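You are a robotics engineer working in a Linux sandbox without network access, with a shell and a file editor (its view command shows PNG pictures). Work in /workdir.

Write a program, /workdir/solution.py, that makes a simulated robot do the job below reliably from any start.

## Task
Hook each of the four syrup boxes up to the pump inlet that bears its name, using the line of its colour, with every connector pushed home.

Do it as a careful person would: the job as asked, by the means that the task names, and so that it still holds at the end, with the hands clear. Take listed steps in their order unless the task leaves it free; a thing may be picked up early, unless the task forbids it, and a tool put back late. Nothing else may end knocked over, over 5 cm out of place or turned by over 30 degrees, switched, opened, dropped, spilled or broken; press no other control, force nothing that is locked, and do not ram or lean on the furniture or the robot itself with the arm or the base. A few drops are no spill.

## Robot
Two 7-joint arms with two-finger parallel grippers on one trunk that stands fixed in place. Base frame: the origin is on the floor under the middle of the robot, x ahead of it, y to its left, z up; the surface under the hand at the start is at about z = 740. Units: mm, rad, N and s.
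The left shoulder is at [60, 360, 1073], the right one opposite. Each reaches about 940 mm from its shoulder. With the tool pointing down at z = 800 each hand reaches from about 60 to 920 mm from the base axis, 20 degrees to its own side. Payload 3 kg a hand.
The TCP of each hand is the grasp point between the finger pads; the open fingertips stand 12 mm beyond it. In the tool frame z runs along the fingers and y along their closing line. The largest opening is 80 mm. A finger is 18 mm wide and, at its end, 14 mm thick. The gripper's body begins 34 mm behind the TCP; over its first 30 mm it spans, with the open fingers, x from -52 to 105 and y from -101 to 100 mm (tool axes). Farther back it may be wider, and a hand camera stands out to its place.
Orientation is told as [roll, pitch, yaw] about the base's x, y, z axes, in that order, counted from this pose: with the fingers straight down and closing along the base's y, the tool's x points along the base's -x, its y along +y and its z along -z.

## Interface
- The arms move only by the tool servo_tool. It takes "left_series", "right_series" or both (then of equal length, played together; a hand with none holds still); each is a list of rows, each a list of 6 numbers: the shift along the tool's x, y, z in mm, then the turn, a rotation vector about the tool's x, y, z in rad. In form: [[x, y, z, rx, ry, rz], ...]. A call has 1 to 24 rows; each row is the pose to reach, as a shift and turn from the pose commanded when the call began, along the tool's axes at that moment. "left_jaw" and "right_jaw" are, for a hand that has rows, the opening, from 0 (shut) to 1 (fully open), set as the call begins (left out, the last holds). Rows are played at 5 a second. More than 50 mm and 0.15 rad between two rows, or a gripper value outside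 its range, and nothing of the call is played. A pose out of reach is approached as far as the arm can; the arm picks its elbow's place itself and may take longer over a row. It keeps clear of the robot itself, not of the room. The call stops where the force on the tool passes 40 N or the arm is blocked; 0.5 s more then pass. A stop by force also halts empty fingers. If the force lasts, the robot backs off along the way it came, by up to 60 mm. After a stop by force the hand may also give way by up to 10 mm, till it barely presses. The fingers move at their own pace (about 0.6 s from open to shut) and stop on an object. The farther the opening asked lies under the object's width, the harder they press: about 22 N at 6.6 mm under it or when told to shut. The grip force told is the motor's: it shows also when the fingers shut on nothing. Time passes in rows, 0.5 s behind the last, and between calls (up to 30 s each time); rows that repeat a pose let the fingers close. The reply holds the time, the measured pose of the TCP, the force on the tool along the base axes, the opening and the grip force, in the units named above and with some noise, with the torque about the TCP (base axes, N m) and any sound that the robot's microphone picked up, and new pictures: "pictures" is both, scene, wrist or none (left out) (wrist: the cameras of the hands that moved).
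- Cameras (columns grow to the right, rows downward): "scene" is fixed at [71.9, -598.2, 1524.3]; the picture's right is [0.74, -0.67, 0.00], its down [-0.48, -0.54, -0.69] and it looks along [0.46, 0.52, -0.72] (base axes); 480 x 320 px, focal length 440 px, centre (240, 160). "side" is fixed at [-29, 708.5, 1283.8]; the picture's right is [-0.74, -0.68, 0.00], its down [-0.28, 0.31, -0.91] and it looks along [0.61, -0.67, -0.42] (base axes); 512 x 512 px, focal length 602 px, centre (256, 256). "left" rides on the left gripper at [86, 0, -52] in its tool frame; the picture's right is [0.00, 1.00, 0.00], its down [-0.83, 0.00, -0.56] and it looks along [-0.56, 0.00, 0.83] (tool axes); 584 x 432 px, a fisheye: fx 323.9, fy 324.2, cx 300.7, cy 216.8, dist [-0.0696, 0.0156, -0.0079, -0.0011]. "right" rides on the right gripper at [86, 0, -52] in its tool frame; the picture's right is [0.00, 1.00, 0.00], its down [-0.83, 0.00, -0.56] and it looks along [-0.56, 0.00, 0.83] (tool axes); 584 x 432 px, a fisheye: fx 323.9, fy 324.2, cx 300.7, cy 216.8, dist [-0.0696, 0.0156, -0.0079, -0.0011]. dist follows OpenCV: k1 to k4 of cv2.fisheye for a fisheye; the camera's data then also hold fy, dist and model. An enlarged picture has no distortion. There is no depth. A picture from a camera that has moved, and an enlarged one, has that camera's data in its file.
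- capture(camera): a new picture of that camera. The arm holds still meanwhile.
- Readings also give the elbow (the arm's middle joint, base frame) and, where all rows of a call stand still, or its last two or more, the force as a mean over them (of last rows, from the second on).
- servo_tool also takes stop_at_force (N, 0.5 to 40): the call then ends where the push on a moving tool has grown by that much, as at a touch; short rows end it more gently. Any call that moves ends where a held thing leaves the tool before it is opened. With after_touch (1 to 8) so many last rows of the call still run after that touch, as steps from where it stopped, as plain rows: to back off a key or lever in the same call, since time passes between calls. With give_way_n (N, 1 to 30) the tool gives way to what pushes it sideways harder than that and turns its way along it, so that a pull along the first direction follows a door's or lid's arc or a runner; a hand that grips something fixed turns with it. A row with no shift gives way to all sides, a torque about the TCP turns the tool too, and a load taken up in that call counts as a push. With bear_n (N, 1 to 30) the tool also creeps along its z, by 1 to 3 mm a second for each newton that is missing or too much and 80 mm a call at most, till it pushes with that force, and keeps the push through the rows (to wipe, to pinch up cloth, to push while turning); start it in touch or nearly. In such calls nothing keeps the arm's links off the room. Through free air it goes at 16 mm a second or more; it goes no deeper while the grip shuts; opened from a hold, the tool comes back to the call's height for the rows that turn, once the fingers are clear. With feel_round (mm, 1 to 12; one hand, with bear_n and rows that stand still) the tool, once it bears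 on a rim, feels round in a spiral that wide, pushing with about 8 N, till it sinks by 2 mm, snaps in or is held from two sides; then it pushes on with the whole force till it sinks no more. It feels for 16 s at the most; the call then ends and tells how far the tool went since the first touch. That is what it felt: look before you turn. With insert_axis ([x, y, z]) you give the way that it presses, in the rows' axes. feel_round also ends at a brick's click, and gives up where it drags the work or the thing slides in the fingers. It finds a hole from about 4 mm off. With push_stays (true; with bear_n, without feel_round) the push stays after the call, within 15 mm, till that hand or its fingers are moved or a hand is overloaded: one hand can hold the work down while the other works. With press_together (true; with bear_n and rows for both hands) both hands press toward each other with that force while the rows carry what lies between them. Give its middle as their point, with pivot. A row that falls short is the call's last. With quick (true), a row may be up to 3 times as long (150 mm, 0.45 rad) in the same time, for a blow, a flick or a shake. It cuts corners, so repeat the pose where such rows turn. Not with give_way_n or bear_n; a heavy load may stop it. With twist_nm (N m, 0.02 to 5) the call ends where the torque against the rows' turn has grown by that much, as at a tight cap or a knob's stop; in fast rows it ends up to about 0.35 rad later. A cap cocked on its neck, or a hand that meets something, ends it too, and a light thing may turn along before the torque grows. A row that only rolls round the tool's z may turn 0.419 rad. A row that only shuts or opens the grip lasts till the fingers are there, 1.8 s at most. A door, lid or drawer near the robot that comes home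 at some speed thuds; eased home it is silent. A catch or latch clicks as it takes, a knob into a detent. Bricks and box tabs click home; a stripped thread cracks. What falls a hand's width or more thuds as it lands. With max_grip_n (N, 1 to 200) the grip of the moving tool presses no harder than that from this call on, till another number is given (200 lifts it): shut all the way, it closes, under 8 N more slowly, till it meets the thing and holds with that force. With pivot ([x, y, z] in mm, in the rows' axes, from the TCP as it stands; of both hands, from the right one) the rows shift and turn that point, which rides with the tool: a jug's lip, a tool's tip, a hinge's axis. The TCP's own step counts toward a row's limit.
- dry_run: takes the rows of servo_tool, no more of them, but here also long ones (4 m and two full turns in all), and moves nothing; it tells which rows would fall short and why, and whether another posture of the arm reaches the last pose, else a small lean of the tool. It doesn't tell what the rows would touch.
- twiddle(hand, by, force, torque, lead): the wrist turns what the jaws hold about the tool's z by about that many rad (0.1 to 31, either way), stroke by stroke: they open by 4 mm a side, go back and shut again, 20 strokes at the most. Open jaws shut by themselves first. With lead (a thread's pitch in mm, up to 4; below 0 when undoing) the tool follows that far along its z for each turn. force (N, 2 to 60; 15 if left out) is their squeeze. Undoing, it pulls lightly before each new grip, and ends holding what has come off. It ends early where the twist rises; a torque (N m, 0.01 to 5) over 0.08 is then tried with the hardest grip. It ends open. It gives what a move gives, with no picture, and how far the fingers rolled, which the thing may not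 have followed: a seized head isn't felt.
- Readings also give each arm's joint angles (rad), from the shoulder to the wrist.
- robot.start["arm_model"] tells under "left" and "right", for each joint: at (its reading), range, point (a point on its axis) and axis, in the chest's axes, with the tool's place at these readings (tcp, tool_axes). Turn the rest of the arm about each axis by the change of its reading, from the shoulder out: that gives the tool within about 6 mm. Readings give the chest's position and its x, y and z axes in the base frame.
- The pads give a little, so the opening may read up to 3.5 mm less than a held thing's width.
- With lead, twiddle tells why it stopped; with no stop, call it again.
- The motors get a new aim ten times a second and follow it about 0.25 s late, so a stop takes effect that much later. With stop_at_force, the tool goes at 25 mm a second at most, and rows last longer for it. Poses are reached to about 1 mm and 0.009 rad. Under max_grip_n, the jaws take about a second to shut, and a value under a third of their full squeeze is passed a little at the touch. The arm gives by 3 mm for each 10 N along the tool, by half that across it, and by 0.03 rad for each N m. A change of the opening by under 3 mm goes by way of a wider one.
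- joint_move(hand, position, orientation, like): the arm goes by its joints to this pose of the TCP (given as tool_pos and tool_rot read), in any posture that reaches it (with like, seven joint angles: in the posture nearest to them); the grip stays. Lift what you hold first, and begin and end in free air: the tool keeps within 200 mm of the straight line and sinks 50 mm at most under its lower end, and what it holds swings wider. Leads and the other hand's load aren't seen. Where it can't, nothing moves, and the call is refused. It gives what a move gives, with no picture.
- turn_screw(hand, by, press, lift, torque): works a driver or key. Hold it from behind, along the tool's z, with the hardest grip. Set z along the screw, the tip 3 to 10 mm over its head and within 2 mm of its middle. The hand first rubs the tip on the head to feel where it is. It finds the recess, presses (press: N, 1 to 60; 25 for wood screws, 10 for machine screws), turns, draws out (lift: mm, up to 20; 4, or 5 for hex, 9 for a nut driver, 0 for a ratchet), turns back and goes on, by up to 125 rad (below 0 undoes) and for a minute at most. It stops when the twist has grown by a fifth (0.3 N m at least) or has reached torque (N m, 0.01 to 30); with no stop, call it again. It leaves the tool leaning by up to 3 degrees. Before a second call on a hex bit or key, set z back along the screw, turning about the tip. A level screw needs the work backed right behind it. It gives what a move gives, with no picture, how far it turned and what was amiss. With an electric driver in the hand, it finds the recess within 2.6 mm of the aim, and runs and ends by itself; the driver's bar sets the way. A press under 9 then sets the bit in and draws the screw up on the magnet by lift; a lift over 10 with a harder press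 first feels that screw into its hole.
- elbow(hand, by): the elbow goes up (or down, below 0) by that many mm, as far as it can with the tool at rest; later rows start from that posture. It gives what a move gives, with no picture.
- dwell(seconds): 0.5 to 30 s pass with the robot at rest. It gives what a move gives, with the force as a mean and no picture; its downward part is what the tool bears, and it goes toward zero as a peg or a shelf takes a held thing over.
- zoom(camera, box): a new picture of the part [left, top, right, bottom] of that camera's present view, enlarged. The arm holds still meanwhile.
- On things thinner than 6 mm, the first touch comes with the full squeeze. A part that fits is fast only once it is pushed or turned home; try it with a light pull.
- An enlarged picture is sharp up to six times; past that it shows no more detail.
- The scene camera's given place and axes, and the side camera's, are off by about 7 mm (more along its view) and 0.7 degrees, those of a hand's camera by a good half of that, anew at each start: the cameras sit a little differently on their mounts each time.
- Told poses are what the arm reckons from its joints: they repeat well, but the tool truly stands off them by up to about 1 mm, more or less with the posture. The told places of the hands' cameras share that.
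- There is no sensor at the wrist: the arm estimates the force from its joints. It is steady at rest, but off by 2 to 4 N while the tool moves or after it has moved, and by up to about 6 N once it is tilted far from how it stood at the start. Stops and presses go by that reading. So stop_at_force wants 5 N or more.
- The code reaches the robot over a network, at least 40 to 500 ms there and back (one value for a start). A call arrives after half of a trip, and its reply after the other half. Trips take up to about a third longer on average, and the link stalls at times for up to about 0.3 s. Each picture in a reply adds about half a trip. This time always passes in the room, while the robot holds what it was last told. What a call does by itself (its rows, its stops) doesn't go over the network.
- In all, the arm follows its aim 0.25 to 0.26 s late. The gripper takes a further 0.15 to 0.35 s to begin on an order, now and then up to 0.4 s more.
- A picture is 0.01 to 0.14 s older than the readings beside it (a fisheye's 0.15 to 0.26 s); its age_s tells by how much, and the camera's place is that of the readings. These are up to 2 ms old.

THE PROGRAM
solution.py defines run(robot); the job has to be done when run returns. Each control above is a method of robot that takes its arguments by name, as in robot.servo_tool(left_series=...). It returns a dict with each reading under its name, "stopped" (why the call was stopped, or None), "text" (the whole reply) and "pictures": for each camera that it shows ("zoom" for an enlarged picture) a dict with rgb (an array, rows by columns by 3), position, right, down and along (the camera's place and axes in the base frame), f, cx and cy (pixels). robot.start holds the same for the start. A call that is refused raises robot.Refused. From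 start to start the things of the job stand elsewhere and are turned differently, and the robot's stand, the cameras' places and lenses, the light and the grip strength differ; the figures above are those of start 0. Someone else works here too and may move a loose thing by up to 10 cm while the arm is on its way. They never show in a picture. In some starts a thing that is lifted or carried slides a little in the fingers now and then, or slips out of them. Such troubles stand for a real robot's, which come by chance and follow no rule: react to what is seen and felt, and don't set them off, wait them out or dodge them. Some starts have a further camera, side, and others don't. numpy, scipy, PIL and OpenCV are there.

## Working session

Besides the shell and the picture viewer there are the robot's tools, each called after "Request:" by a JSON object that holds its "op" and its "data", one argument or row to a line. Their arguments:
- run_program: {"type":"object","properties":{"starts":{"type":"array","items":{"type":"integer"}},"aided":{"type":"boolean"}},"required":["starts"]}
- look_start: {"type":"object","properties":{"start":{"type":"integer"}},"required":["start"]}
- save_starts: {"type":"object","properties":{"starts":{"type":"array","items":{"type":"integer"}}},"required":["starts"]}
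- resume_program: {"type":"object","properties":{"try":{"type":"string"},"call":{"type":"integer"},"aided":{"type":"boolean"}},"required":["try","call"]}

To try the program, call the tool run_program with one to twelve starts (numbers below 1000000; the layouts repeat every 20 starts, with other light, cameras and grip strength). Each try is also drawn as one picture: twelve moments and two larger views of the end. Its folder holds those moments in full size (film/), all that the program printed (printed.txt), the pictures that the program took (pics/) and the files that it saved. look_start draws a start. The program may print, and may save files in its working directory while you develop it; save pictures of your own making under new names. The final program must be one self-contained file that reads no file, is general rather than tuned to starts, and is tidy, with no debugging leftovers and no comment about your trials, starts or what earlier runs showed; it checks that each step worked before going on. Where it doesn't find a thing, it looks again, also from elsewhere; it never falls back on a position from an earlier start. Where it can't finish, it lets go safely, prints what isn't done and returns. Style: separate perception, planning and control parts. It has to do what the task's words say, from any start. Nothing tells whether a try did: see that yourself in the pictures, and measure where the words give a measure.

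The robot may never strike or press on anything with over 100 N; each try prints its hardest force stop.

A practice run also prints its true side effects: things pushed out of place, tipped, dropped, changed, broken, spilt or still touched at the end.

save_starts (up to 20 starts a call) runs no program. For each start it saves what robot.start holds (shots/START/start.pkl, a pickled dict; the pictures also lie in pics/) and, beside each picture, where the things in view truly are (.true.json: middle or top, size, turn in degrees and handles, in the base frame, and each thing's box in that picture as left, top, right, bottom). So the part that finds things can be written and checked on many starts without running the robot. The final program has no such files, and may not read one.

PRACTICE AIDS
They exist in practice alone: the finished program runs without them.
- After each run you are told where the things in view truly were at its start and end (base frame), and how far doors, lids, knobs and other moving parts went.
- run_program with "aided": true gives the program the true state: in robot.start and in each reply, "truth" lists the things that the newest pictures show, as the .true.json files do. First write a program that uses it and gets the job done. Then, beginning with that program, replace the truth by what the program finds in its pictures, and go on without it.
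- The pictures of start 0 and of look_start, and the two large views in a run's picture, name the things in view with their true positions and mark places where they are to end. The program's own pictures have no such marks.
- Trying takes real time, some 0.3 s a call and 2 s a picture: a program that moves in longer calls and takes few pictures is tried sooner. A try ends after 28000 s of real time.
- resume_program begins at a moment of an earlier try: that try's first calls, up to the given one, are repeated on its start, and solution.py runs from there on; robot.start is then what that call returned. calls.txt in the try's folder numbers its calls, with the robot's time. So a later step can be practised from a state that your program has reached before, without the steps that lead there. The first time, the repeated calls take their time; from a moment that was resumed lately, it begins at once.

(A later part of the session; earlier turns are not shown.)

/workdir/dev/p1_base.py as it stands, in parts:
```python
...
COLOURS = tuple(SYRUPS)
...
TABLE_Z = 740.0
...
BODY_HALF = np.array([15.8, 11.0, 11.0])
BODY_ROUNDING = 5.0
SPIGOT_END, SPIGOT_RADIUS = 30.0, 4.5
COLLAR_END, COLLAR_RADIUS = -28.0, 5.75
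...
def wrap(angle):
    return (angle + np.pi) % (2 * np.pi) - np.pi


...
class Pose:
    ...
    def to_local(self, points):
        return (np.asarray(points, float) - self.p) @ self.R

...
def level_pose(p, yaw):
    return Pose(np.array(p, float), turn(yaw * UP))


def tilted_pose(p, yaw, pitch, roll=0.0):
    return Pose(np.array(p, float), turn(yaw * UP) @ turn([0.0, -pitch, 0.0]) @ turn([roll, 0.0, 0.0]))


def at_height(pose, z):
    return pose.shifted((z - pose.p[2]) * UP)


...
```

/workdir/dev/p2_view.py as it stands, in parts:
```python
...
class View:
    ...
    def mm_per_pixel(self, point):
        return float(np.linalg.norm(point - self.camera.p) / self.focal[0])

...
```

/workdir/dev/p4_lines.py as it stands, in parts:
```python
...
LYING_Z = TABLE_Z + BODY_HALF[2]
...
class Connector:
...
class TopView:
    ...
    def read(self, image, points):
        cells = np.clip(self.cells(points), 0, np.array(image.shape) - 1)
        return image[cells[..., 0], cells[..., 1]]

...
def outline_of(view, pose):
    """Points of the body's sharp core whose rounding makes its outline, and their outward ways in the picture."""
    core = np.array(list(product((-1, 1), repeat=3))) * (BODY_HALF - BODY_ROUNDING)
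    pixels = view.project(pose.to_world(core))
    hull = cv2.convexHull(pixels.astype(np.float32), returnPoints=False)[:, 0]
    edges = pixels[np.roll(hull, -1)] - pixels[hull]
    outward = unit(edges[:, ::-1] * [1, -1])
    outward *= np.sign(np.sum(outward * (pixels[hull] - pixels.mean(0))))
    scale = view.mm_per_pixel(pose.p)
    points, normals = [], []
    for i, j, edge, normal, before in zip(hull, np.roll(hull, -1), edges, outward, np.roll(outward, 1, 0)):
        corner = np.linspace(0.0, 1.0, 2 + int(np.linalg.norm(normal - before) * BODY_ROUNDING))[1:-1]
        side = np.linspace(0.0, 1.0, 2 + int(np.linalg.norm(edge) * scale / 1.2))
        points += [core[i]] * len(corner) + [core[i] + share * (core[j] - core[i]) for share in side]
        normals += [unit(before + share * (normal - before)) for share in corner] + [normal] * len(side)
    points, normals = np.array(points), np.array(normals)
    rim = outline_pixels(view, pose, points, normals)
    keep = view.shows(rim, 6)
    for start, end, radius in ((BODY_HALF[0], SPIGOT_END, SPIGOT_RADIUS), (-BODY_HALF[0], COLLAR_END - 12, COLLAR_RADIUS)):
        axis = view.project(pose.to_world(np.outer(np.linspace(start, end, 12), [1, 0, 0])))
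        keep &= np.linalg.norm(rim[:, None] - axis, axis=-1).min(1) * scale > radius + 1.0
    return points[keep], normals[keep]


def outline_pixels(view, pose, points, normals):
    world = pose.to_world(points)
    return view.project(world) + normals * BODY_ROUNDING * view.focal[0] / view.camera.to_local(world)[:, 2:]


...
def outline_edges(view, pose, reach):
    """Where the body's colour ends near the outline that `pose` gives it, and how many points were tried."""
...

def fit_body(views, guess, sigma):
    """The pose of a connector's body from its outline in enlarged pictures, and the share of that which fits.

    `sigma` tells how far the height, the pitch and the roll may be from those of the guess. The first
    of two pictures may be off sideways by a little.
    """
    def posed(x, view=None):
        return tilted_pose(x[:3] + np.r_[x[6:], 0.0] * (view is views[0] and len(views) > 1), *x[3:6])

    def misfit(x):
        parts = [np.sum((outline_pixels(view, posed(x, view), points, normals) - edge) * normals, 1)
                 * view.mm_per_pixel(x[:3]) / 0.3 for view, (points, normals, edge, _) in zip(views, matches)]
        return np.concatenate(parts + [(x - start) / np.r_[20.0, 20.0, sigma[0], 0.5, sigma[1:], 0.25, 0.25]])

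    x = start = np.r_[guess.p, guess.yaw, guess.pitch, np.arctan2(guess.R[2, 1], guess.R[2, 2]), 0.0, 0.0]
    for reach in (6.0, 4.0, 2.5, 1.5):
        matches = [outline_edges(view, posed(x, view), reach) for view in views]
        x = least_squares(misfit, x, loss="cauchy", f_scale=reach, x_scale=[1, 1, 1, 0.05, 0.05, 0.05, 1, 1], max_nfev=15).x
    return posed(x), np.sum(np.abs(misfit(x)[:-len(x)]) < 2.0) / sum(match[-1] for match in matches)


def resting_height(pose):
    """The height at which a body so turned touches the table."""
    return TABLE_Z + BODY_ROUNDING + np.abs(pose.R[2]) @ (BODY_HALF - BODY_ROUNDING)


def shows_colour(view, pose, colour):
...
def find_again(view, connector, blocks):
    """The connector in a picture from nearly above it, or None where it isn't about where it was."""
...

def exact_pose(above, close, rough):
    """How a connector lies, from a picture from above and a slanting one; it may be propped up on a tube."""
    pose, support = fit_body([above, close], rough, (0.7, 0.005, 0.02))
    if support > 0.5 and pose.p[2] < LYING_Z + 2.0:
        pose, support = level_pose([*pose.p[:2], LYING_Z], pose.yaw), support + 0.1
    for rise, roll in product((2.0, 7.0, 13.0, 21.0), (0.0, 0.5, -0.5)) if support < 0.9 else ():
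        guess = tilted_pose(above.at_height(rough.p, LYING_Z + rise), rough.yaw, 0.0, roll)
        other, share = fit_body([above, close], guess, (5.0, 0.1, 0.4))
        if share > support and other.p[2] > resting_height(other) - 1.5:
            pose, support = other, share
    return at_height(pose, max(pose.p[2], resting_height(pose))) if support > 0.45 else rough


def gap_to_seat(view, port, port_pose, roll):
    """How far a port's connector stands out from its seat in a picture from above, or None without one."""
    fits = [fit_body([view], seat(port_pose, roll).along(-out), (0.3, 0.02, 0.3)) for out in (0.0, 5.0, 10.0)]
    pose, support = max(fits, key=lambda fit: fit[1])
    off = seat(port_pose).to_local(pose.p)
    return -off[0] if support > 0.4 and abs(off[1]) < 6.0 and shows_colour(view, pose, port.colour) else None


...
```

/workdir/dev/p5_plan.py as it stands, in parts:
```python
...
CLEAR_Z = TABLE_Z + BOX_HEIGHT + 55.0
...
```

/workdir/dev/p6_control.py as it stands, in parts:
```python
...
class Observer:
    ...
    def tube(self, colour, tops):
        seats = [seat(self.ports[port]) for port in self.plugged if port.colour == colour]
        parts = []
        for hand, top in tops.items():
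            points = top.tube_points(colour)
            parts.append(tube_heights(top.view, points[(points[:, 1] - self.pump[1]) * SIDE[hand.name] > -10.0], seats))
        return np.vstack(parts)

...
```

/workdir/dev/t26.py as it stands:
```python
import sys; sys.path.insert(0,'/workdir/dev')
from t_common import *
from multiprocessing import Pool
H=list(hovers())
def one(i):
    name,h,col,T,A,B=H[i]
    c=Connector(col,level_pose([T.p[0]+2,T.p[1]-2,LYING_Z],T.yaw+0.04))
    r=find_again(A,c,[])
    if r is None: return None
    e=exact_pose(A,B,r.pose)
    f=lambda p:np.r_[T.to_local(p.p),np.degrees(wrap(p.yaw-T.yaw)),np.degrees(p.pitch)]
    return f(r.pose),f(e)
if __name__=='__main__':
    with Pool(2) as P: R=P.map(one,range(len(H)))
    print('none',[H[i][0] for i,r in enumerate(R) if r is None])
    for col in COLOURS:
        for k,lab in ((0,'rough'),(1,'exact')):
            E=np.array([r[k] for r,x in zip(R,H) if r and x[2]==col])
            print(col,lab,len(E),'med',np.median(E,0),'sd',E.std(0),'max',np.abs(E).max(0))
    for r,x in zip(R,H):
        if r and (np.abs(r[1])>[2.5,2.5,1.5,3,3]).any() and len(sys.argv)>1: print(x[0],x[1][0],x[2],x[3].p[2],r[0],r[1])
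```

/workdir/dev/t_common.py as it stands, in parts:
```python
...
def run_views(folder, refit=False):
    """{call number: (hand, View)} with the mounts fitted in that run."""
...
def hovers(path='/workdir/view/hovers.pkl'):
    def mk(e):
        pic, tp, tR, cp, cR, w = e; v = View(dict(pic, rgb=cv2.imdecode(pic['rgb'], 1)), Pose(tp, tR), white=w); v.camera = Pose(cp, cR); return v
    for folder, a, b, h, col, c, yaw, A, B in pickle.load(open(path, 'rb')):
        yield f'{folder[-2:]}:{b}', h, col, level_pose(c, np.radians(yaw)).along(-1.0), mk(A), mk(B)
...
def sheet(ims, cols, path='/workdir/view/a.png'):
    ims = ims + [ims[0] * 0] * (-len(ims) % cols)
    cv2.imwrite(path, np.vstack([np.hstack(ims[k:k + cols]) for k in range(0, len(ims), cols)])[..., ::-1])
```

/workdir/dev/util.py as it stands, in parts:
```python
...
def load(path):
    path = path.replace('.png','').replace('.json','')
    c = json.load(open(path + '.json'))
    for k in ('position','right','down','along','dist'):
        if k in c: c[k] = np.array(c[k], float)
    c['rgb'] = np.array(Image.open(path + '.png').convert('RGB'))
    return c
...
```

```bash
cd /workdir && python3 - <<'EOF'
p='dev/p1_base.py'; s=open(p).read()
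s=s.replace("BODY_ROUNDING = 5.0\n","BODY_CORE, BODY_ROUNDING = np.array([10.5, 5.55, 6.2]), 5.3\n")
open(p,'w').write(s)
p='dev/p4_lines.py'; s=open(p).read()
s=s.replace("core = np.array(list(product((-1, 1), repeat=3))) * (BODY_HALF - BODY_ROUNDING)","core = np.array(list(product((-1, 1), repeat=3))) * BODY_CORE")
old=s[s.index('def fit_body'):s.index('def resting_height')]
new='''def fit_body(views, guess, sigma):
    """The pose of a connector's body from its outline in enlarged pictures, and the share of that which fits.

    `sigma` tells how far the height, the pitch and the roll may be from those of the guess. The first
    of two pictures may be off sideways by a little.
    """
    def posed(x, view=None):
        return tilted_pose(x[:3] + np.r_[x[6:], 0.0] * (view is views[0] and len(views) > 1), *x[3:6])

    def gaps(x):
        return np.concatenate([np.sum((outline_pixels(view, posed(x, view), points, normals) - edge) * normals, 1)
                               * view.mm_per_pixel(x[:3]) for view, (points, normals, edge, _) in zip(views, matches)])

    def misfit(x):
        gap = gaps(x)
        damped = np.sign(gap) * np.sqrt(np.log1p((gap / scale) ** 2)) * scale
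        return np.r_[damped / 0.5, (x - start) / np.r_[20.0, 20.0, sigma[0], 0.5, sigma[1:], 0.6, 0.6]]

    x = start = np.r_[guess.p, guess.yaw, guess.pitch, np.arctan2(guess.R[2, 1], guess.R[2, 2]), 0.0, 0.0]
    for reach in (6.0, 4.0, 2.5, 1.5):
        matches, scale = [outline_edges(view, posed(x, view), reach) for view in views], 0.3 * reach
        x = least_squares(misfit, x, x_scale=[1, 1, 1, 0.05, 0.05, 0.05, 1, 1], max_nfev=15).x
    return posed(x), np.sum(np.abs(gaps(x)) < 0.6) / sum(match[-1] for match in matches)


'''
s=s.replace(old,new)
open(p,'w').write(s)
EOF
cat > dev/t28.py <<'EOF'
import sys; sys.path.insert(0,'/workdir/dev')
import t_common
from t_common import *
from multiprocessing import Pool
H=list(hovers())
def one(i):
    name,h,col,T,A,B=H[i]
    c=Connector(col,level_pose([T.p[0]+2,T.p[1]-2,LYING_Z],T.yaw+0.04))
    r=find_again(A,c,[])
    if r is None: return None
    f=lambda p:np.r_[T.to_local(p.p),np.degrees(wrap(p.yaw-T.yaw)),np.degrees(p.pitch),np.degrees(np.arctan2(p.R[2,1],p.R[2,2]))]
    e,s=fit_body([A,B],r.pose,(5.0,0.15,0.3))
    e2,s2=fit_body([A,B],r.pose,(0.02,0.001,0.002))
    return np.r_[f(r.pose),1],np.r_[f(e),s],np.r_[f(e2),s2]
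if __name__=='__main__':
    with Pool(2) as P: R=P.map(one,range(len(H)))
    print('none',[H[i][0] for i,r in enumerate(R) if r is None])
    for k,lab in ((0,'rough'),(1,'free'),(2,'flat')):
        for col in COLOURS:
            E=np.array([r[k] for r,x in zip(R,H) if r and x[2]==col and x[3].p[2]<751.5])
            print(' ',col[:3],lab,'med',np.median(E,0),'sd',E.std(0),'max',np.abs(E).max(0), 'minS %.2f'%E[:,-1].min())
    for i,(r,x) in enumerate(zip(R,H)):
        if x[3].p[2]>751.5 or r[1][-1]<0.88 or abs(r[1][2])>1.7: print(i,x[0],x[2],x[3].p[2],r[1],r[2])
EOF
time python3 dev/t28.py
```

```text
none []
  gre rough med [0.03 0.29 0.   0.17 0.   0.   1.  ] sd [0.83 0.75 0.   0.3  0.   0.   0.  ] max [1.79 2.15 0.   0.69 0.   0.   1.  ] minS 1.00
  bro rough med [ 0.15  0.54 -0.   -0.09  0.    0.    1.  ] sd [0.81 0.82 0.   0.28 0.   0.   0.  ] max [1.39 2.13 0.   0.52 0.   0.   1.  ] minS 1.00
  red rough med [-0.29  0.88 -0.    0.03  0.    0.    1.  ] sd [0.68 0.6  0.   0.39 0.   0.   0.  ] max [1.54 1.71 0.   1.13 0.   0.   1.  ] minS 1.00
  ora rough med [-0.03  0.62 -0.   -0.03  0.    0.    1.  ] sd [0.88 0.73 0.   0.31 0.   0.   0.  ] max [2.23 2.04 0.   0.76 0.   0.   1.  ] minS 1.00
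  gre free med [-0.22  0.42 -0.09  0.09  0.39 -0.15  0.99] sd [0.85 0.91 0.58 0.34 0.94 3.18 0.03] max [1.74 2.26 1.16 0.87 2.21 6.59 1.  ] minS 0.89
  bro free med [ 0.15  0.63 -0.54 -0.05  1.69 -0.    0.99] sd [0.8  0.9  0.79 0.29 1.35 2.46 0.01] max [2.02 2.7  1.69 0.54 4.38 5.32 1.  ] minS 0.98
  red free med [-0.53  0.61 -0.14 -0.03  0.97  0.15  0.99] sd [0.63 0.69 0.55 0.49 0.71 2.57 0.02] max [1.56 1.43 1.22 1.35 2.96 6.38 1.  ] minS 0.92
  ora free med [-0.06  0.67 -0.   -0.03  1.49 -0.03  1.  ] sd [0.9  0.94 0.82 0.32 1.13 3.51 0.05] max [2.01 2.54 2.18 0.76 3.98 8.8  1.  ] minS 0.83
  gre flat med [-0.44  0.34 -0.    0.28  0.   -0.    0.99] sd [0.68 0.73 0.   0.35 0.   0.04 0.08] max [1.65 1.98 0.   0.81 0.   0.06 1.  ] minS 0.79
  bro flat med [-0.09  0.58 -0.    0.01  0.    0.    0.98] sd [0.45 0.75 0.   0.3  0.   0.03 0.07] max [0.87 1.73 0.01 0.51 0.01 0.06 1.  ] minS 0.82
  red flat med [-0.85  0.47 -0.   -0.03  0.    0.    0.99] sd [0.64 0.58 0.   0.38 0.   0.02 0.08] max [1.74 1.44 0.   0.95 0.   0.06 1.  ] minS 0.82
  ora flat med [-0.19  0.6   0.   -0.04  0.   -0.    0.98] sd [0.81 0.73 0.   0.31 0.   0.02 0.08] max [1.7  1.96 0.   0.8  0.01 0.06 1.  ] minS 0.77
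5 11:156 green 752.0 [ 0.54  0.37 -1.92  0.68  0.2  -0.14  1.  ] [-0.35  0.36 -1.    0.72 -0.   -0.    1.  ]
8 11:260 orange 752.0 [ 0.03  1.32 -0.65  1.34 -0.47  2.33  0.95] [ 0.27  1.25 -1.    1.    0.    0.03  0.93]
9 11:283 orange 752.0 [-0.18  1.16 -0.56 -0.29  0.27 -0.08  0.96] [ 0.31  1.16 -1.   -0.27  0.   -0.    0.96]
10 11:303 orange 752.0 [-1.08  1.77  0.39 -0.5  -2.94  8.54  0.96] [-0.96  0.95 -1.    0.97 -0.    0.02  0.8 ]
30 11:895 orange 751.0 [ 0.16  0.62 -0.69 -0.07  0.25 -0.22  0.85] [ 0.16  0.14 -0.    0.    0.    0.    0.85]
33 t0:87 red 755.0 [  0.4   -0.57   1.62  -0.98  -1.65 -30.1    0.87] [ 0.62  3.15 -4.   -1.56  0.   -0.02  0.65]
50 t0:472 orange 751.0 [ 0.09  0.05  0.11 -0.44  0.74 -2.99  0.87] [ 0.08  0.05  0.   -0.21  0.   -0.02  0.84]
51 t0:493 orange 751.0 [ 0.58  0.06  0.5  -0.11  0.59 -0.35  0.84] [ 0.58  0.37  0.    0.14  0.   -0.01  0.84]
60 t2:181 orange 751.0 [-0.01  1.25  1.67 -0.34  0.28 -1.51  0.84] [ 0.03  0.01  0.   -0.58  0.    0.01  0.83]
62 t2:221 orange 751.0 [-0.12  1.44  1.88  0.12  0.72 -2.76  0.86] [-0.08  0.03  0.   -0.31  0.    0.    0.83]
64 t2:262 orange 751.0 [-0.52  1.65  1.9  -0.27  0.12 -5.38  0.99] [-0.47  0.17  0.   -0.28 -0.   -0.03  0.83]
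66 t2:304 orange 751.0 [-0.23  1.63  2.1   0.17  0.04 -5.08  0.97] [-0.16  0.03  0.    0.22  0.   -0.    0.83]
73 t2:507 orange 751.0 [ 0.52 -1.72  2.18 -0.01  0.    3.67  0.99] [ 0.58 -0.21  0.    0.06  0.    0.04  0.96]
82 t2:750 orange 751.0 [ 0.67 -1.55  0.84  0.06  0.28 -0.28  0.83] [ 0.7  -0.98  0.    0.2   0.   -0.02  0.84]
107 t8:540 orange 752.0 [-0.4   0.32 -1.63 -0.82  1.66 -0.85  0.99] [-1.03  0.29 -1.   -0.65  0.   -0.03  0.97]
real	0m19.600s
user	0m31.627s
sys	0m2.151s
```

```bash
cd /workdir && python3 - <<'EOF'
p='dev/p4_lines.py'; s=open(p).read()
old=s[s.index('def exact_pose'):s.index('def gap_to_seat')]
new='''def exact_pose(above, close, rough):
    """How a connector lies, from a picture from above and a slanting one; it may be propped up on a tube."""
    best, most = rough, 0.45
    for rise, roll in product((0.0, 5.0, 12.0, 20.0), (0.0, 0.5, -0.5)):
        if most < 0.8:
            guess = tilted_pose(above.at_height(rough.p, LYING_Z + rise), rough.yaw, 0.0, roll)
            pose, support = fit_body([above, close], guess, (5.0, 0.15, 0.3))
            if support > most and pose.p[2] > resting_height(pose) - 3.5:
                best, most = pose, support + 0.03
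    if best is not rough and best.p[2] < LYING_Z + 2.5:
        return fit_body([above, close], level_pose([*best.p[:2], LYING_Z], best.yaw), (0.02, 0.001, 0.001))[0]
    return at_height(best, max(best.p[2], resting_height(best)))


'''
s=s.replace(old,new)
s=s.replace("return TABLE_Z + BODY_ROUNDING + np.abs(pose.R[2]) @ (BODY_HALF - BODY_ROUNDING)","return TABLE_Z + BODY_ROUNDING + np.abs(pose.R[2]) @ (BODY_HALF - BODY_ROUNDING)")
open(p,'w').write(s)
EOF
python3 dev/t26.py v
sed -n '/^151 choose/,/^170 /p' runs/013_start11/trace.txt | cut -c1-200 | tail -9; echo; sed -n '/^206 choose/,/^211 /p' runs/013_start11/trace.txt | cut -c1-220;  sed -n '/^794 choose/,/^800 /p' runs/013_start11/trace.txt | cut -c1-220
```

```text
none []
green rough 20 med [0.08 0.29 0.   0.17 0.  ] sd [0.83 0.73 0.22 0.32 0.  ] max [1.79 2.15 1.   0.74 0.  ]
green exact 20 med [-0.4   0.35 -0.    0.29  0.  ] sd [0.66 0.71 0.22 0.36 0.  ] max [1.65 1.98 1.   0.83 0.  ]
brown rough 13 med [ 0.15  0.54 -0.   -0.09  0.  ] sd [0.81 0.82 0.   0.28 0.  ] max [1.39 2.13 0.   0.52 0.  ]
brown exact 13 med [-0.1   0.58 -0.    0.02  0.  ] sd [0.45 0.75 0.   0.3  0.  ] max [0.87 1.73 0.   0.51 0.01]
red rough 25 med [-0.2   0.95 -0.    0.01  0.  ] sd [0.73 0.61 0.78 0.4  0.  ] max [1.54 1.71 4.   1.13 0.  ]
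red exact 25 med [-0.84  0.41 -0.   -0.04  0.  ] sd [0.67 0.6  0.32 0.42 0.32] max [1.74 1.44 1.62 0.98 1.66]
orange rough 64 med [-0.03  0.66 -0.   -0.04  0.  ] sd [0.86 0.72 0.24 0.31 0.  ] max [2.23 2.04 1.   0.76 0.  ]
orange exact 64 med [-0.19  0.61  0.   -0.05  0.  ] sd [0.8  0.72 0.24 0.36 0.  ] max [1.7  1.96 1.   0.99 0.01]
t0:87 r red 755.0 [ 1.18  1.62 -4.   -0.79  0.  ] [ 0.4  -0.57  1.62 -0.98 -1.66]
163   servo r t336 n23 {'stop_at_force': 15.0} p [477.3 -56.5 851. ] r [  0.1 -19.3  -0.3] F [-0.6  1.9  0.5] w 9.0  
164   zoom {'camera': 'right', 'box': [232, 230, 369, 366]} TRUE green [507. -57. 846.] y0
165   servo r t353 n19 {'stop_at_force': 15.0} p [ 426.9 -349.1  767.4] r [  0.  -19.2 -96.2] F [0.2 0.8 2.4] w 8.8  
166   servo r t355 n7 {'stop_at_force': 7.0} p [ 426.4 -348.7  757.3] r [ -0.1 -19.3 -96.2] F [0.  2.4 1.5] w 8.8  
167   servo r t356 n3 {'right_jaw': 0.28} p [ 426.5 -348.7  757.4] r [ -0.1 -19.2 -96.2] F [-0.4  2.8  2.2] w 21.8  
168   servo r t358 n5 {'stop_at_force': 15.0} p [ 426.5 -344.1  787.4] r [ -0.1 -19.2 -96.2] F [2.1 0.9 0.9] w 21.8  
169   servo r t360 n5  p [ 427.1 -343.9  984.4] r [ -0.1 -19.  -96. ] F [2.1 2.3 1.4] w 21.8  
169 plug SETBACK the port is not where it was
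170   servo r t361 n2  p [ 427.  -343.6 1061. ] r [ -0.1 -19.1 -96. ] F [1.4 1.5 0.4] w 21.8  

206 choose  -> [right Shift(pump:orange Connector(orange P(313.8 285.4 751.0 y90.0 p0.0 r0)) P(-0.0 6.0 16.4 y90.0 p-20.0 r180) P(327.8 299.4 751.0 y90.0 p0.0 r0))]
207   servo r t446 n18 {'right_jaw': 1.0} p [ 354.2  190.2 1014.3] r [0.2 1.5 0.3] F [0.8 0.2 1.4] w 79.8  
208   zoom {'camera': 'right', 'box': [324, 5, 471, 152]} TRUE orange [315. 287. 751.] y92
208 find_again  -> Connector(orange P(316.1 285.5 751.0 y93.1 p0.0 r0))
209   servo r t447 n4  p [ 354.4  190.1 1014.4] r [0.2 1.5 0.2] F [ 1.  -0.4  1.3] w 79.8  
209 hover SETBACK the right hand fell short
209 shift SETBACK the right hand fell short
210   servo r t448 n2  p [ 354.5  189.9 1034. ] r [0.2 1.5 0.2] F [0.9 1.9 0. ] w 79.8  
211   servo r t448 n1  p [ 354.5  189.9 1033.9] r [0.2 1.5 0.2] F [1.3 2.3 0.2] w 79.8  
794 choose  -> [right Plug(box:orange Connector(orange P(339.8 -333.6 751.0 y-60.0 p0.0 r0)) P(-27.6 0.0 4.9 y180.0 p-15.0 r180) -0.26)]
795   servo r t1452 n13 {'right_jaw': 1.0} p [ 357.3 -364.   986.9] r [ -0.1   0.1 -60.1] F [0.3 0.3 0.5] w 79.6  
796   zoom {'camera': 'right', 'box': [219, 0, 388, 169]} TRUE orange [ 339. -332.  751.] y-59
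796 find_again  -> Connector(orange P(337.2 -333.5 751.0 y-57.7 p0.0 r0))
797   servo r t1454 n3  p [ 322.5 -311.2  984.8] r [  0.1 -15.3 -57.8] F [-2.1  0.6  0.1] w 79.6  
798   servo r t1457 n7 {'stop_at_force': 15.0} p [ 324.1 -308.8  923.6] r [  0.  -14.7 -57.7] F [-0.5  1.1  1.1] w 79.6  
798 hover SETBACK the right hand fell short
798 take_by_collar SETBACK the right hand fell short
798 plug SETBACK the right hand fell short
799   servo r t1458 n2  p [ 324.1 -308.7  985.6] r [  0.1 -14.6 -57.7] F [-0.5  2.3  2. ] w 79.6  
800   servo r t1459 n2  p [ 324.9 -309.  1059.7] r [  0.1 -14.7 -57.7] F [1.1 2.2 1.1] w 79.6  
```

```bash
cd /workdir && sed -n '/^12[3-9] /p;/^13[0-8] /p' runs/013_start2/trace.txt | cut -c1-230; echo;  sed -n '/^9[2-9] /p;/^ 9[2-9] /p;/^10[0-4] /p' runs/013_start8/trace.txt | cut -c1-230; echo; sed -n '/^445 choose/,/^490 /p' runs/013_start2/trace.txt | cut -c1-250
```

```text
123   servo r t260 n5 {'stop_at_force': 8.0} p [ 365.9 -360.7  760.8] r [  0.1 -20.5 -89.6] F [-1.   1.1 -1.2] w 15.5  
124   servo r t262 n3 {'right_jaw': 0.0} p [ 365.8 -360.4  760.8] r [  0.1 -20.5 -89.6] F [-0.5  2.1 -1.1] w 8.9  
124 take_by_collar  -> P(-28.8 0.0 5.7 y180.0 p-23.0 r180)
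125   servo r t280 n22 {'stop_at_force': 15.0} p [477.6 -37.9 850.9] r [  0.2 -23.2  -0.5] F [-1.3  0.3 -0.8] w 8.9  
126   zoom {'camera': 'right', 'box': [232, 219, 369, 356]} TRUE red [509. -38. 843.] y-1
126 push_home P(569.3 -35.5 790.0 y-0.3 p0.0 r0) tool P(540.5 -35.4 795.7 y179.7 p-23.0 r180)
127   servo r t284 n2 {'stop_at_force': 12.0} p [514.  -35.5 795.6] r [  0.1 -22.9  -0.2] F [-1.9  0.4 -0.3] w 8.9  
128   servo r t285 n2 {'stop_at_force': 12.0} p [522.4 -35.  796.3] r [  0.1 -22.9  -0.2] F [-2.1  2.1 -2.6] w 8.9  
129   servo r t288 n3 {'bear_n': 13.0, 'feel_round': 8.0} p [533.9 -35.  796.4] r [ -0.6 -22.3  -0.7] F [-2.6  0.9 -0.7] w 8.9  STOP stopped in row 3 (right hand): it sank and bears again, or is held from two sides; the commanded 
130   servo r t291 n17 {'stop_at_force': 12.0} p [534.  -35.  796.1] r [ -0.8 -22.1  -0.5] F [-0.8 -0.1  0.8] w 8.9  STOP stopped in row 9 (right hand): the force on the tool changed by as much as was asked; the commanded pose now
131   servo r t293 n17 {'stop_at_force': 14.0} p [534.1 -35.1 795.9] r [ -0.7 -22.5  -0.6] F [-1.4  0.  -1.3] w 8.9  STOP stopped in row 9 (right hand): the force on the tool changed by as much as was asked; the commanded pose now
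132   servo r t296 n17 {'stop_at_force': 16.0} p [534.7 -34.7 796.1] r [ -1.1 -22.1  -0.4] F [-1.  -0.7 -0.4] w 8.9  STOP stopped in row 14 (right hand): the force on the tool changed by as much as was asked; the commanded pose no
133   servo r t299 n11  p [514.8 -35.1 795.6] r [ -0.5 -22.5  -0.6] F [ 0.5  2.2 -1.9] w 8.9  
134   servo r t318 n19 {'stop_at_force': 15.0} p [ 379.1 -375.2  768.2] r [ -0.3 -23.  -89.9] F [0.5 0.3 1.7] w 8.9  
135   servo r t321 n8 {'stop_at_force': 7.0} p [ 379.5 -374.7  760.6] r [ -0.3 -22.9 -90. ] F [-0.6  1.4  0. ] w 8.9  STOP stopped in row 8 (right hand): the force on the tool changed by as much as was asked; the commanded pose no
136   servo r t322 n3 {'right_jaw': 0.28} p [ 379.6 -374.7  760.6] r [ -0.4 -23.  -90. ] F [-0.6  1.8  0.3] w 21.8  
137   servo r t324 n5 {'stop_at_force': 15.0} p [ 378.8 -369.9  790.6] r [ -0.4 -22.9 -90. ] F [-0.2  0.4  0.2] w 21.8  
138   servo r t326 n5  p [ 378.4 -369.1  985.5] r [ -0.2 -23.2 -89.8] F [-0.7  1.2 -0.9] w 21.8  
138 plug SETBACK the connector didn't click home

 92   servo r t181 n3 {'right_jaw': 0.0} p [ 375.5 -330.3  761.7] r [  0.1 -19.3 -93.7] F [-0.1 -1.3 -1.5] w 8.4  
 92 take_by_collar  -> P(-28.8 0.0 5.9 y180.0 p-23.0 r180)
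 93   servo r t201 n22 {'stop_at_force': 15.0} p [529.1  13.1 851.8] r [  0.1 -22.9  -0.3] F [ 2.3 -2.2 -0.4] w 8.4  
 94   zoom {'camera': 'right', 'box': [240, 218, 371, 349]} TRUE red [563.  12. 837.] y0
 94 push_home P(618.9 14.9 789.8 y-0.1 p0.0 r0) tool P(590.1 14.9 795.8 y179.9 p-23.0 r180)
 95   servo r t205 n2 {'stop_at_force': 12.0} p [563.6  14.4 795.7] r [  0.1 -22.9  -0.3] F [ 1.1 -0.9 -1.1] w 8.4  
 96   servo r t206 n2 {'stop_at_force': 12.0} p [571.8  15.2 796.4] r [  0.2 -23.3   0.2] F [ 1.4 -0.4 -1.8] w 8.4  
 97   servo r t207 n1 {'stop_at_force': 12.0} p [571.8  15.1 795.1] r [  0.  -22.8  -0.3] F [ 1.7 -0.3 -2.9] w 8.4  
 98   servo r t224 n3 {'bear_n': 13.0, 'feel_round': 8.0} p [575.1  10.3 792.1] r [ -0.3 -22.9   0. ] F [-7.7 -1.7  2.7] w 8.2  
 99   servo r t226 n6  p [566.7   9.4 791. ] r [ -0.3 -23.   -0.2] F [ 1.5 -1.6 -0.5] w 8.2  
100   servo r t246 n19 {'stop_at_force': 15.0} p [ 386.9 -346.7  769.2] r [  0.1 -23.2 -93.3] F [0.6 0.7 1.2] w 8.2  
101   servo r t248 n8 {'stop_at_force': 7.0} p [ 386.1 -346.1  765.7] r [  0.  -23.2 -93.4] F [-1.7 -0.1  2.7] w 8.2  STOP stopped in row 5 (right hand): the force on the tool changed by as much as was asked; the commanded pose no
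102   servo r t249 n3 {'right_jaw': 0.28} p [ 386.1 -346.1  765.7] r [  0.  -23.2 -93.4] F [-1.4  0.3  1.9] w 22.2  
103   servo r t251 n5 {'stop_at_force': 15.0} p [ 386.7 -341.4  795.7] r [  0.  -23.1 -93.4] F [ 0.2 -3.3 -0.5] w 22.2  
104   servo r t253 n5  p [ 386.2 -341.2  984.1] r [  0.  -23.  -93.3] F [ 0.  -1.8 -0.4] w 22.2  
104 plug SETBACK the connector didn't click home

445 choose  -> [left Shift(box:green Connector(green P(508.7 223.3 751.0 y102.0 p0.0 r0)) P(-0.0 8.2 15.5 y90.0 p-28.0 r180) P(340.7 237.3 751.0 y102.0 p0.0 r0))]
446   servo l t899 n9 {'left_jaw': 1.0} p [544.8 230.4 989.2] r [-0.2 -0.1 12.2] F [0.  0.1 0.5] w 79.9  
447   zoom {'camera': 'left', 'box': [219, 2, 381, 164]} TRUE green [509. 227. 751.] y103
447 find_again  -> Connector(green P(508.2 224.9 751.0 y103.3 p0.0 r0))
448   servo l t901 n5  p [500.1 223.1 984.8] r [  0.  -28.3  13.3] F [-0.2  2.1 -0.2] w 79.9  
449   servo l t908 n7 {'stop_at_force': 15.0} p [499.8 222.7 847.4] r [  0.  -27.7  13.2] F [0.8 1.7 0.7] w 79.9  
450   zoom {'camera': 'left', 'box': [212, 51, 387, 227]} TRUE green [509. 227. 751.] y103
450 hover  -> P(504.7 223.6 754.1 y103.3 p0.0 r4)
451   servo l t911 n2 {'stop_at_force': 12.0, 'left_jaw': 0.56} p [496.8 221.9 789.5] r [  0.1 -28.2  13.2] F [-0.6  1.7 -0.8] w 45.1  
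452   servo l t912 n2 {'stop_at_force': 12.0} p [496.5 221.3 778.2] r [  0.  -28.2  13.2] F [0.7 2.5 0.8] w 45.1  
453   servo l t914 n6 {'stop_at_force': 7.0} p [496.8 220.8 769.2] r [  0.1 -28.2  13.2] F [ 1.8  1.5 -0.3] w 45.1  
454   servo l t915 n3 {'left_jaw': 0.0} p [496.6 221.4 769.3] r [  0.1 -28.2  13.2] F [0.  1.4 0.3] w 30.7  
455   servo l t924 n7 {'stop_at_force': 15.0} p [341.9 234.4 798.8] r [ -0.2 -27.8  12.1] F [ 1.1  1.8 -0.2] w 30.7  
456   servo l t930 n22 {'stop_at_force': 7.0} p [342.5 234.8 768.9] r [ -0.2 -27.8  12.1] F [ 0.6  2.  -0.1] w 30.7  STOP stopped in row 22 (left hand): the force on the tool changed by as much as was asked; the commanded pose now l
457   servo l t931 n3 {'left_jaw': 0.56} p [342.5 234.8 768.9] r [ -0.2 -27.8  12.1] F [ 0.7  2.  -0.5] w 44.8  
457 shift SETBACK the left hand fell short
458   servo l t932 n6  p [342.4 234.9 797.3] r [ -0.2 -27.8  12.1] F [ 1.5  2.4 -0.9] w 44.8  
459   servo l t933 n5  p [342.3 234.7 798.7] r [ -0.2 -27.8  12.1] F [ 0.3  1.5 -1.4] w 44.8  
460   servo l t934 n5  p [342.3 234.7 798.6] r [ -0.2 -27.8  12.1] F [ 0.   1.7 -1.4] w 44.8  
461   servo l t934 n7  p [342.3 234.7 798.6] r [ -0.2 -27.8  12.1] F [-0.1  1.3 -1.7] w 44.8  
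462   servo l t935 n7  p [342.3 234.7 798.6] r [ -0.2 -27.8  12.1] F [-0.4  1.3 -1.5] w 44.8  
463   servo l t936 n7  p [342.3 234.7 798.6] r [ -0.2 -27.8  12.1] F [ 0.2  1.5 -2. ] w 44.8  
464   joint l t938 n0 {'hand': 'left'} p [377.2 192.5 772.9] r [ 27.9  -4.4 -39.1] F [-1.9  2.3  7.4] w 44.0  STOP stopped (left hand): the force on the tool passed its limit at 40 N (the readings are from after the stop); th
465   servo l t941 n12 {'left_jaw': 1.0} p [ 385.3  234.1 1125. ] r [0.  7.6 0.3] F [-0.7  0.5  0.6] w 79.9  
466   capture {'camera': 'left'} 
467   capture {'camera': 'right'} 
467 scene  -> Scene(green 356 244 y111; orange 321 -194 y-102; orange 438 375 y87)
468   dry left left hand would fall short: row 1, 2, 3, 4 (row 1: joint 3, 7 at its end (1 is at the shoulder); short by 44.0 mm and 0.593 rad; another posture of the arm reaches the last pose)
469   dry right right hand would fall short: row 1, 2, 6 (row 1: the arm would meet the other arm; short by 79.0 mm and 0.262 rad; no clear posture reaches the last pose from here; it does with the tool turned by [0.157, 0.192, 0.07] rad about th
470   dry left left hand would fall short: row 1, 2, 3, 4 (row 1: joint 3, 7 at its end (1 is at the shoulder); short by 45.0 mm and 0.628 rad; another posture of the arm reaches the last pose)
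471   dry right right hand would fall short: row 1, 2, 6 (row 1: the arm would meet the other arm; short by 64.0 mm and 0.209 rad; no clear posture reaches the last pose from here; it does with the tool turned by [0.314, 0.384, 0.175] rad about t
472   dry left left hand would fall short: row 1, 2, 3, 4 (row 1: joint 3, 7 at its end (1 is at the shoulder); short by 47.0 mm and 0.663 rad; another posture of the arm reaches the last pose)
473   dry right right hand would fall short: row 1, 2, 6 (row 1: the arm would meet the other arm; short by 48.0 mm and 0.157 rad; no clear posture reaches the last pose from here; it does with the tool turned by [0.314, 0.384, 0.192] rad about t
474   dry left left hand would fall short: row 1, 2, 3, 4 (row 1: joint 3, 7 at its end (1 is at the shoulder); short by 41.0 mm and 0.576 rad; another posture of the arm reaches the last pose)
475   dry right right hand would fall short: row 1, 2, 3, 4, 6 (row 1: the arm would meet the other arm; short by 91.0 mm and 0.297 rad; no clear posture reaches the last pose from here; it does with the tool turned by [0.175, 0.192, 0.052] rad a
476   dry left left hand would fall short: row 1, 2, 3, 4 (row 1: joint 3, 7 at its end (1 is at the shoulder); short by 40.0 mm and 0.541 rad; another posture of the arm reaches the last pose)
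477   dry right right hand would fall short: row 1, 2, 3, 4, 5, 6 (row 1: the arm would meet the other arm; short by 102.0 mm and 0.332 rad; no clear posture reaches the last pose from here; it does with the tool turned by [0.506, 0.035, 0.14] ra
478   dry left left hand would fall short: row 4 (row 4: the arm would meet the robot's body; short by 195.0 mm and 0.0 rad; another posture of the arm reaches the last pose)
479   dry right right hand would fall short: row 1, 2, 3, 4 (row 1: the arm would meet the other arm; short by 140.0 mm and 0.105 rad; no clear posture reaches the last pose from here; it does with the tool turned by [0.227, -0.122, 0.035] rad ab
480   dry left left hand would fall short: row 2, 3, 4 (row 2: the arm would meet the robot's body; short by 160.0 mm and 0.0 rad; another posture of the arm reaches the last pose)
481   dry right right hand would fall short: row 1, 2, 4 (row 1: the arm would meet the other arm; short by 48.0 mm and 0.052 rad; no clear posture reaches the last pose from here; it does with the tool turned by [-0.227, -0.087, -0.087] rad abou
482   dry left left hand would fall short: row 1, 2, 3, 4 (row 1: the arm would meet the robot's body; short by 6.0 mm and 0.035 rad; another posture of the arm reaches the last pose)
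483   dry right every row is in reach
483 choose  -> [right Shift(box:green Connector(green P(355.7 244.3 751.0 y111.0 p0.0 r0)) P(-0.0 8.2 15.5 y90.0 p-28.0 r180) P(327.7 244.3 751.0 y108.9 p0.0 r0))]
484   servo r t948 n19 {'right_jaw': 1.0} p [ 388.7   82.2 1026.9] r [ 0.4  2.3 15.4] F [-1.   1.5 -1. ] w 79.5  
485   zoom {'camera': 'right', 'box': [380, 67, 509, 196]} TRUE green [356. 247. 751.] y111
485 find_again  -> Connector(green P(355.6 248.1 751.0 y111.6 p0.0 r0))
486   servo r t949 n5  p [ 389.1   82.  1026.9] r [ 0.4  2.3 15.4] F [-0.3  1.7  0.1] w 79.5  
486 hover SETBACK the right hand fell short
486 shift SETBACK the right hand fell short
487   servo r t950 n1  p [ 388.5   78.4 1049.8] r [-1.7  3.  15.2] F [ -0.2  -3.2 -20.6] w 79.5  
488   joint r t951 n0 {'hand': 'right'} p [ 397.9   60.1 1057. ] r [-5.6  1.8 15.1] F [0.9 1.8 0.8] w 79.5  STOP stopped (right hand): the force on the tool passed its limit at 40 N (the readings are from after the stop) (h
489   servo r t954 n14 {'right_jaw': 1.0} p [ 388.7 -366.6 1119.7] r [0.7 8.3 0.3] F [-0.5  0.7 -2.4] w 79.5  
490   capture {'camera': 'left'} 
```

```bash
cd /workdir
cat > dev/t30.py <<'EOF'
import sys; sys.path.insert(0,'/workdir/dev')
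from t_common import *
ims=[]
for f,k in (('013_start11',164),('013_start2',126),('013_start8',94)):
    V=run_views(f); v=V[k][1]
    ims.append(cv2.resize((255*(v.rgb/255)**0.7).astype(np.uint8),(450,450)))
sheet(ims,3)
for f,ks in (('013_start11',(797,798)),('013_start2',(455,459,487)),('013_start8',(526,527,528))):
    log=pickle.load(open(f'/workdir/runs/{f}/log.pkl','rb'))[1]
    for k in ks:
        n,kw,rep=log[k-1]; h='left' if 'left_series' in kw else 'right'
        print(f,k,n,rep.get(h+'_tool_pos'),rep.get(h+'_joint angles'),rep.get(h+'_elbow'),'|',[l for l in rep['text'].split('\n') if not re.match(r'(left_|right_|time|chest)',l)][:2])
print([(j['range']) for j in pickle.load(open('/workdir/shots/0/start.pkl','rb'))['arm_model']['right']['joints']])
EOF
python3 dev/t30.py | cut -c1-420
```

```text
013_start11 797 servo_tool [322.5, -311.2, 984.8] [-0.45, -1.316, 0.997, 3.033, 0.805, 1.166, 0.703] [-175.0, -169.0, 1196.1] | ["right joints allow a turn about the tool's z of: [1.571, -4.363]"]
013_start11 798 servo_tool [324.1, -308.8, 923.6] [-0.613, -1.723, 1.459, 3.035, 1.354, 1.506, 0.497] [-150.0, -113.2, 1034.0] | ['right hand out of reach, approached as far as the arm can: row 2 (row 2: joint 2, 4 at its end (1 is at the shoulder); short by 13.0 mm and 0.0 rad)', "right joints allow a turn about the tool's z of: [1.571, -4.014]"]
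013_start2 455 servo_tool [341.9, 234.4, 798.8] [-1.47, 1.333, 1.239, 3.025, -2.354, 1.415, 1.873] [168.8, 664.1, 1122.0] | ["left hand out of reach, approached as far as the arm can: row 6 (row 6: the arm would meet the robot's body; short by 10.0 mm and 0.0 rad)", "left joints allow a turn about the tool's z of: [0.0, -0.175]"]
013_start2 459 servo_tool [342.3, 234.7, 798.7] [-1.464, 1.319, 1.244, 3.025, -2.349, 1.405, 1.881] [171.1, 663.0, 1126.0] | ["left hand out of reach, approached as far as the arm can: row 1 (row 1: the arm would meet the robot's body; short by 36.0 mm and 0.0 rad)", "left joints allow a turn about the tool's z of: [0.0, -0.175]"]
013_start2 487 servo_tool [388.5, 78.4, 1049.8] [0.304, 0.065, 0.632, 2.047, -0.033, 1.101, 0.686] [128.0, -288.0, 1384.0] | ["right joints allow a turn about the tool's z of: [1.396, -4.189]", 'stops so far: 1, the hardest at 40 N']
013_start8 526 servo_tool [485.1, -387.9, 836.7] [-0.337, 0.304, 0.375, 2.859, 0.347, -0.572, -0.195] [228.1, -387.0, 1352.0] | ["right joints allow a turn about the tool's z of: [2.269, -4.189]"]
013_start8 527 zoom None None None | ['3.09 times; it has an f, cx and cy of its own']
013_start8 528 servo_tool [484.6, -388.3, 832.4] [-0.119, 0.304, 0.127, 2.866, 0.209, -0.572, -0.054] [231.9, -370.0, 1350.2] | ['right hand out of reach, approached as far as the arm can: row 1 (row 1: joint 6 at its end (1 is at the shoulder); short by 21.0 mm and 0.0 rad)', "right joints allow a turn about the tool's z of: [2.269, -4.014]"]Traceback (most recent call last):
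  File "/workdir/dev/t30.py", line 13, in <module>
    print([(j['range']) for j in pickle.load(open('/workdir/shots/0/start.pkl','rb'))['arm_model']['right']['joints']])
                                 ~~~~~~~~~~~~~~~~~~~~~~~~~~~~~~~~~~~~~~~~~~~~~~~~~~~~~~~~~~~~~~~~~~~~~~~~~~^^^^^^^^^^
KeyError: 'joints'
```

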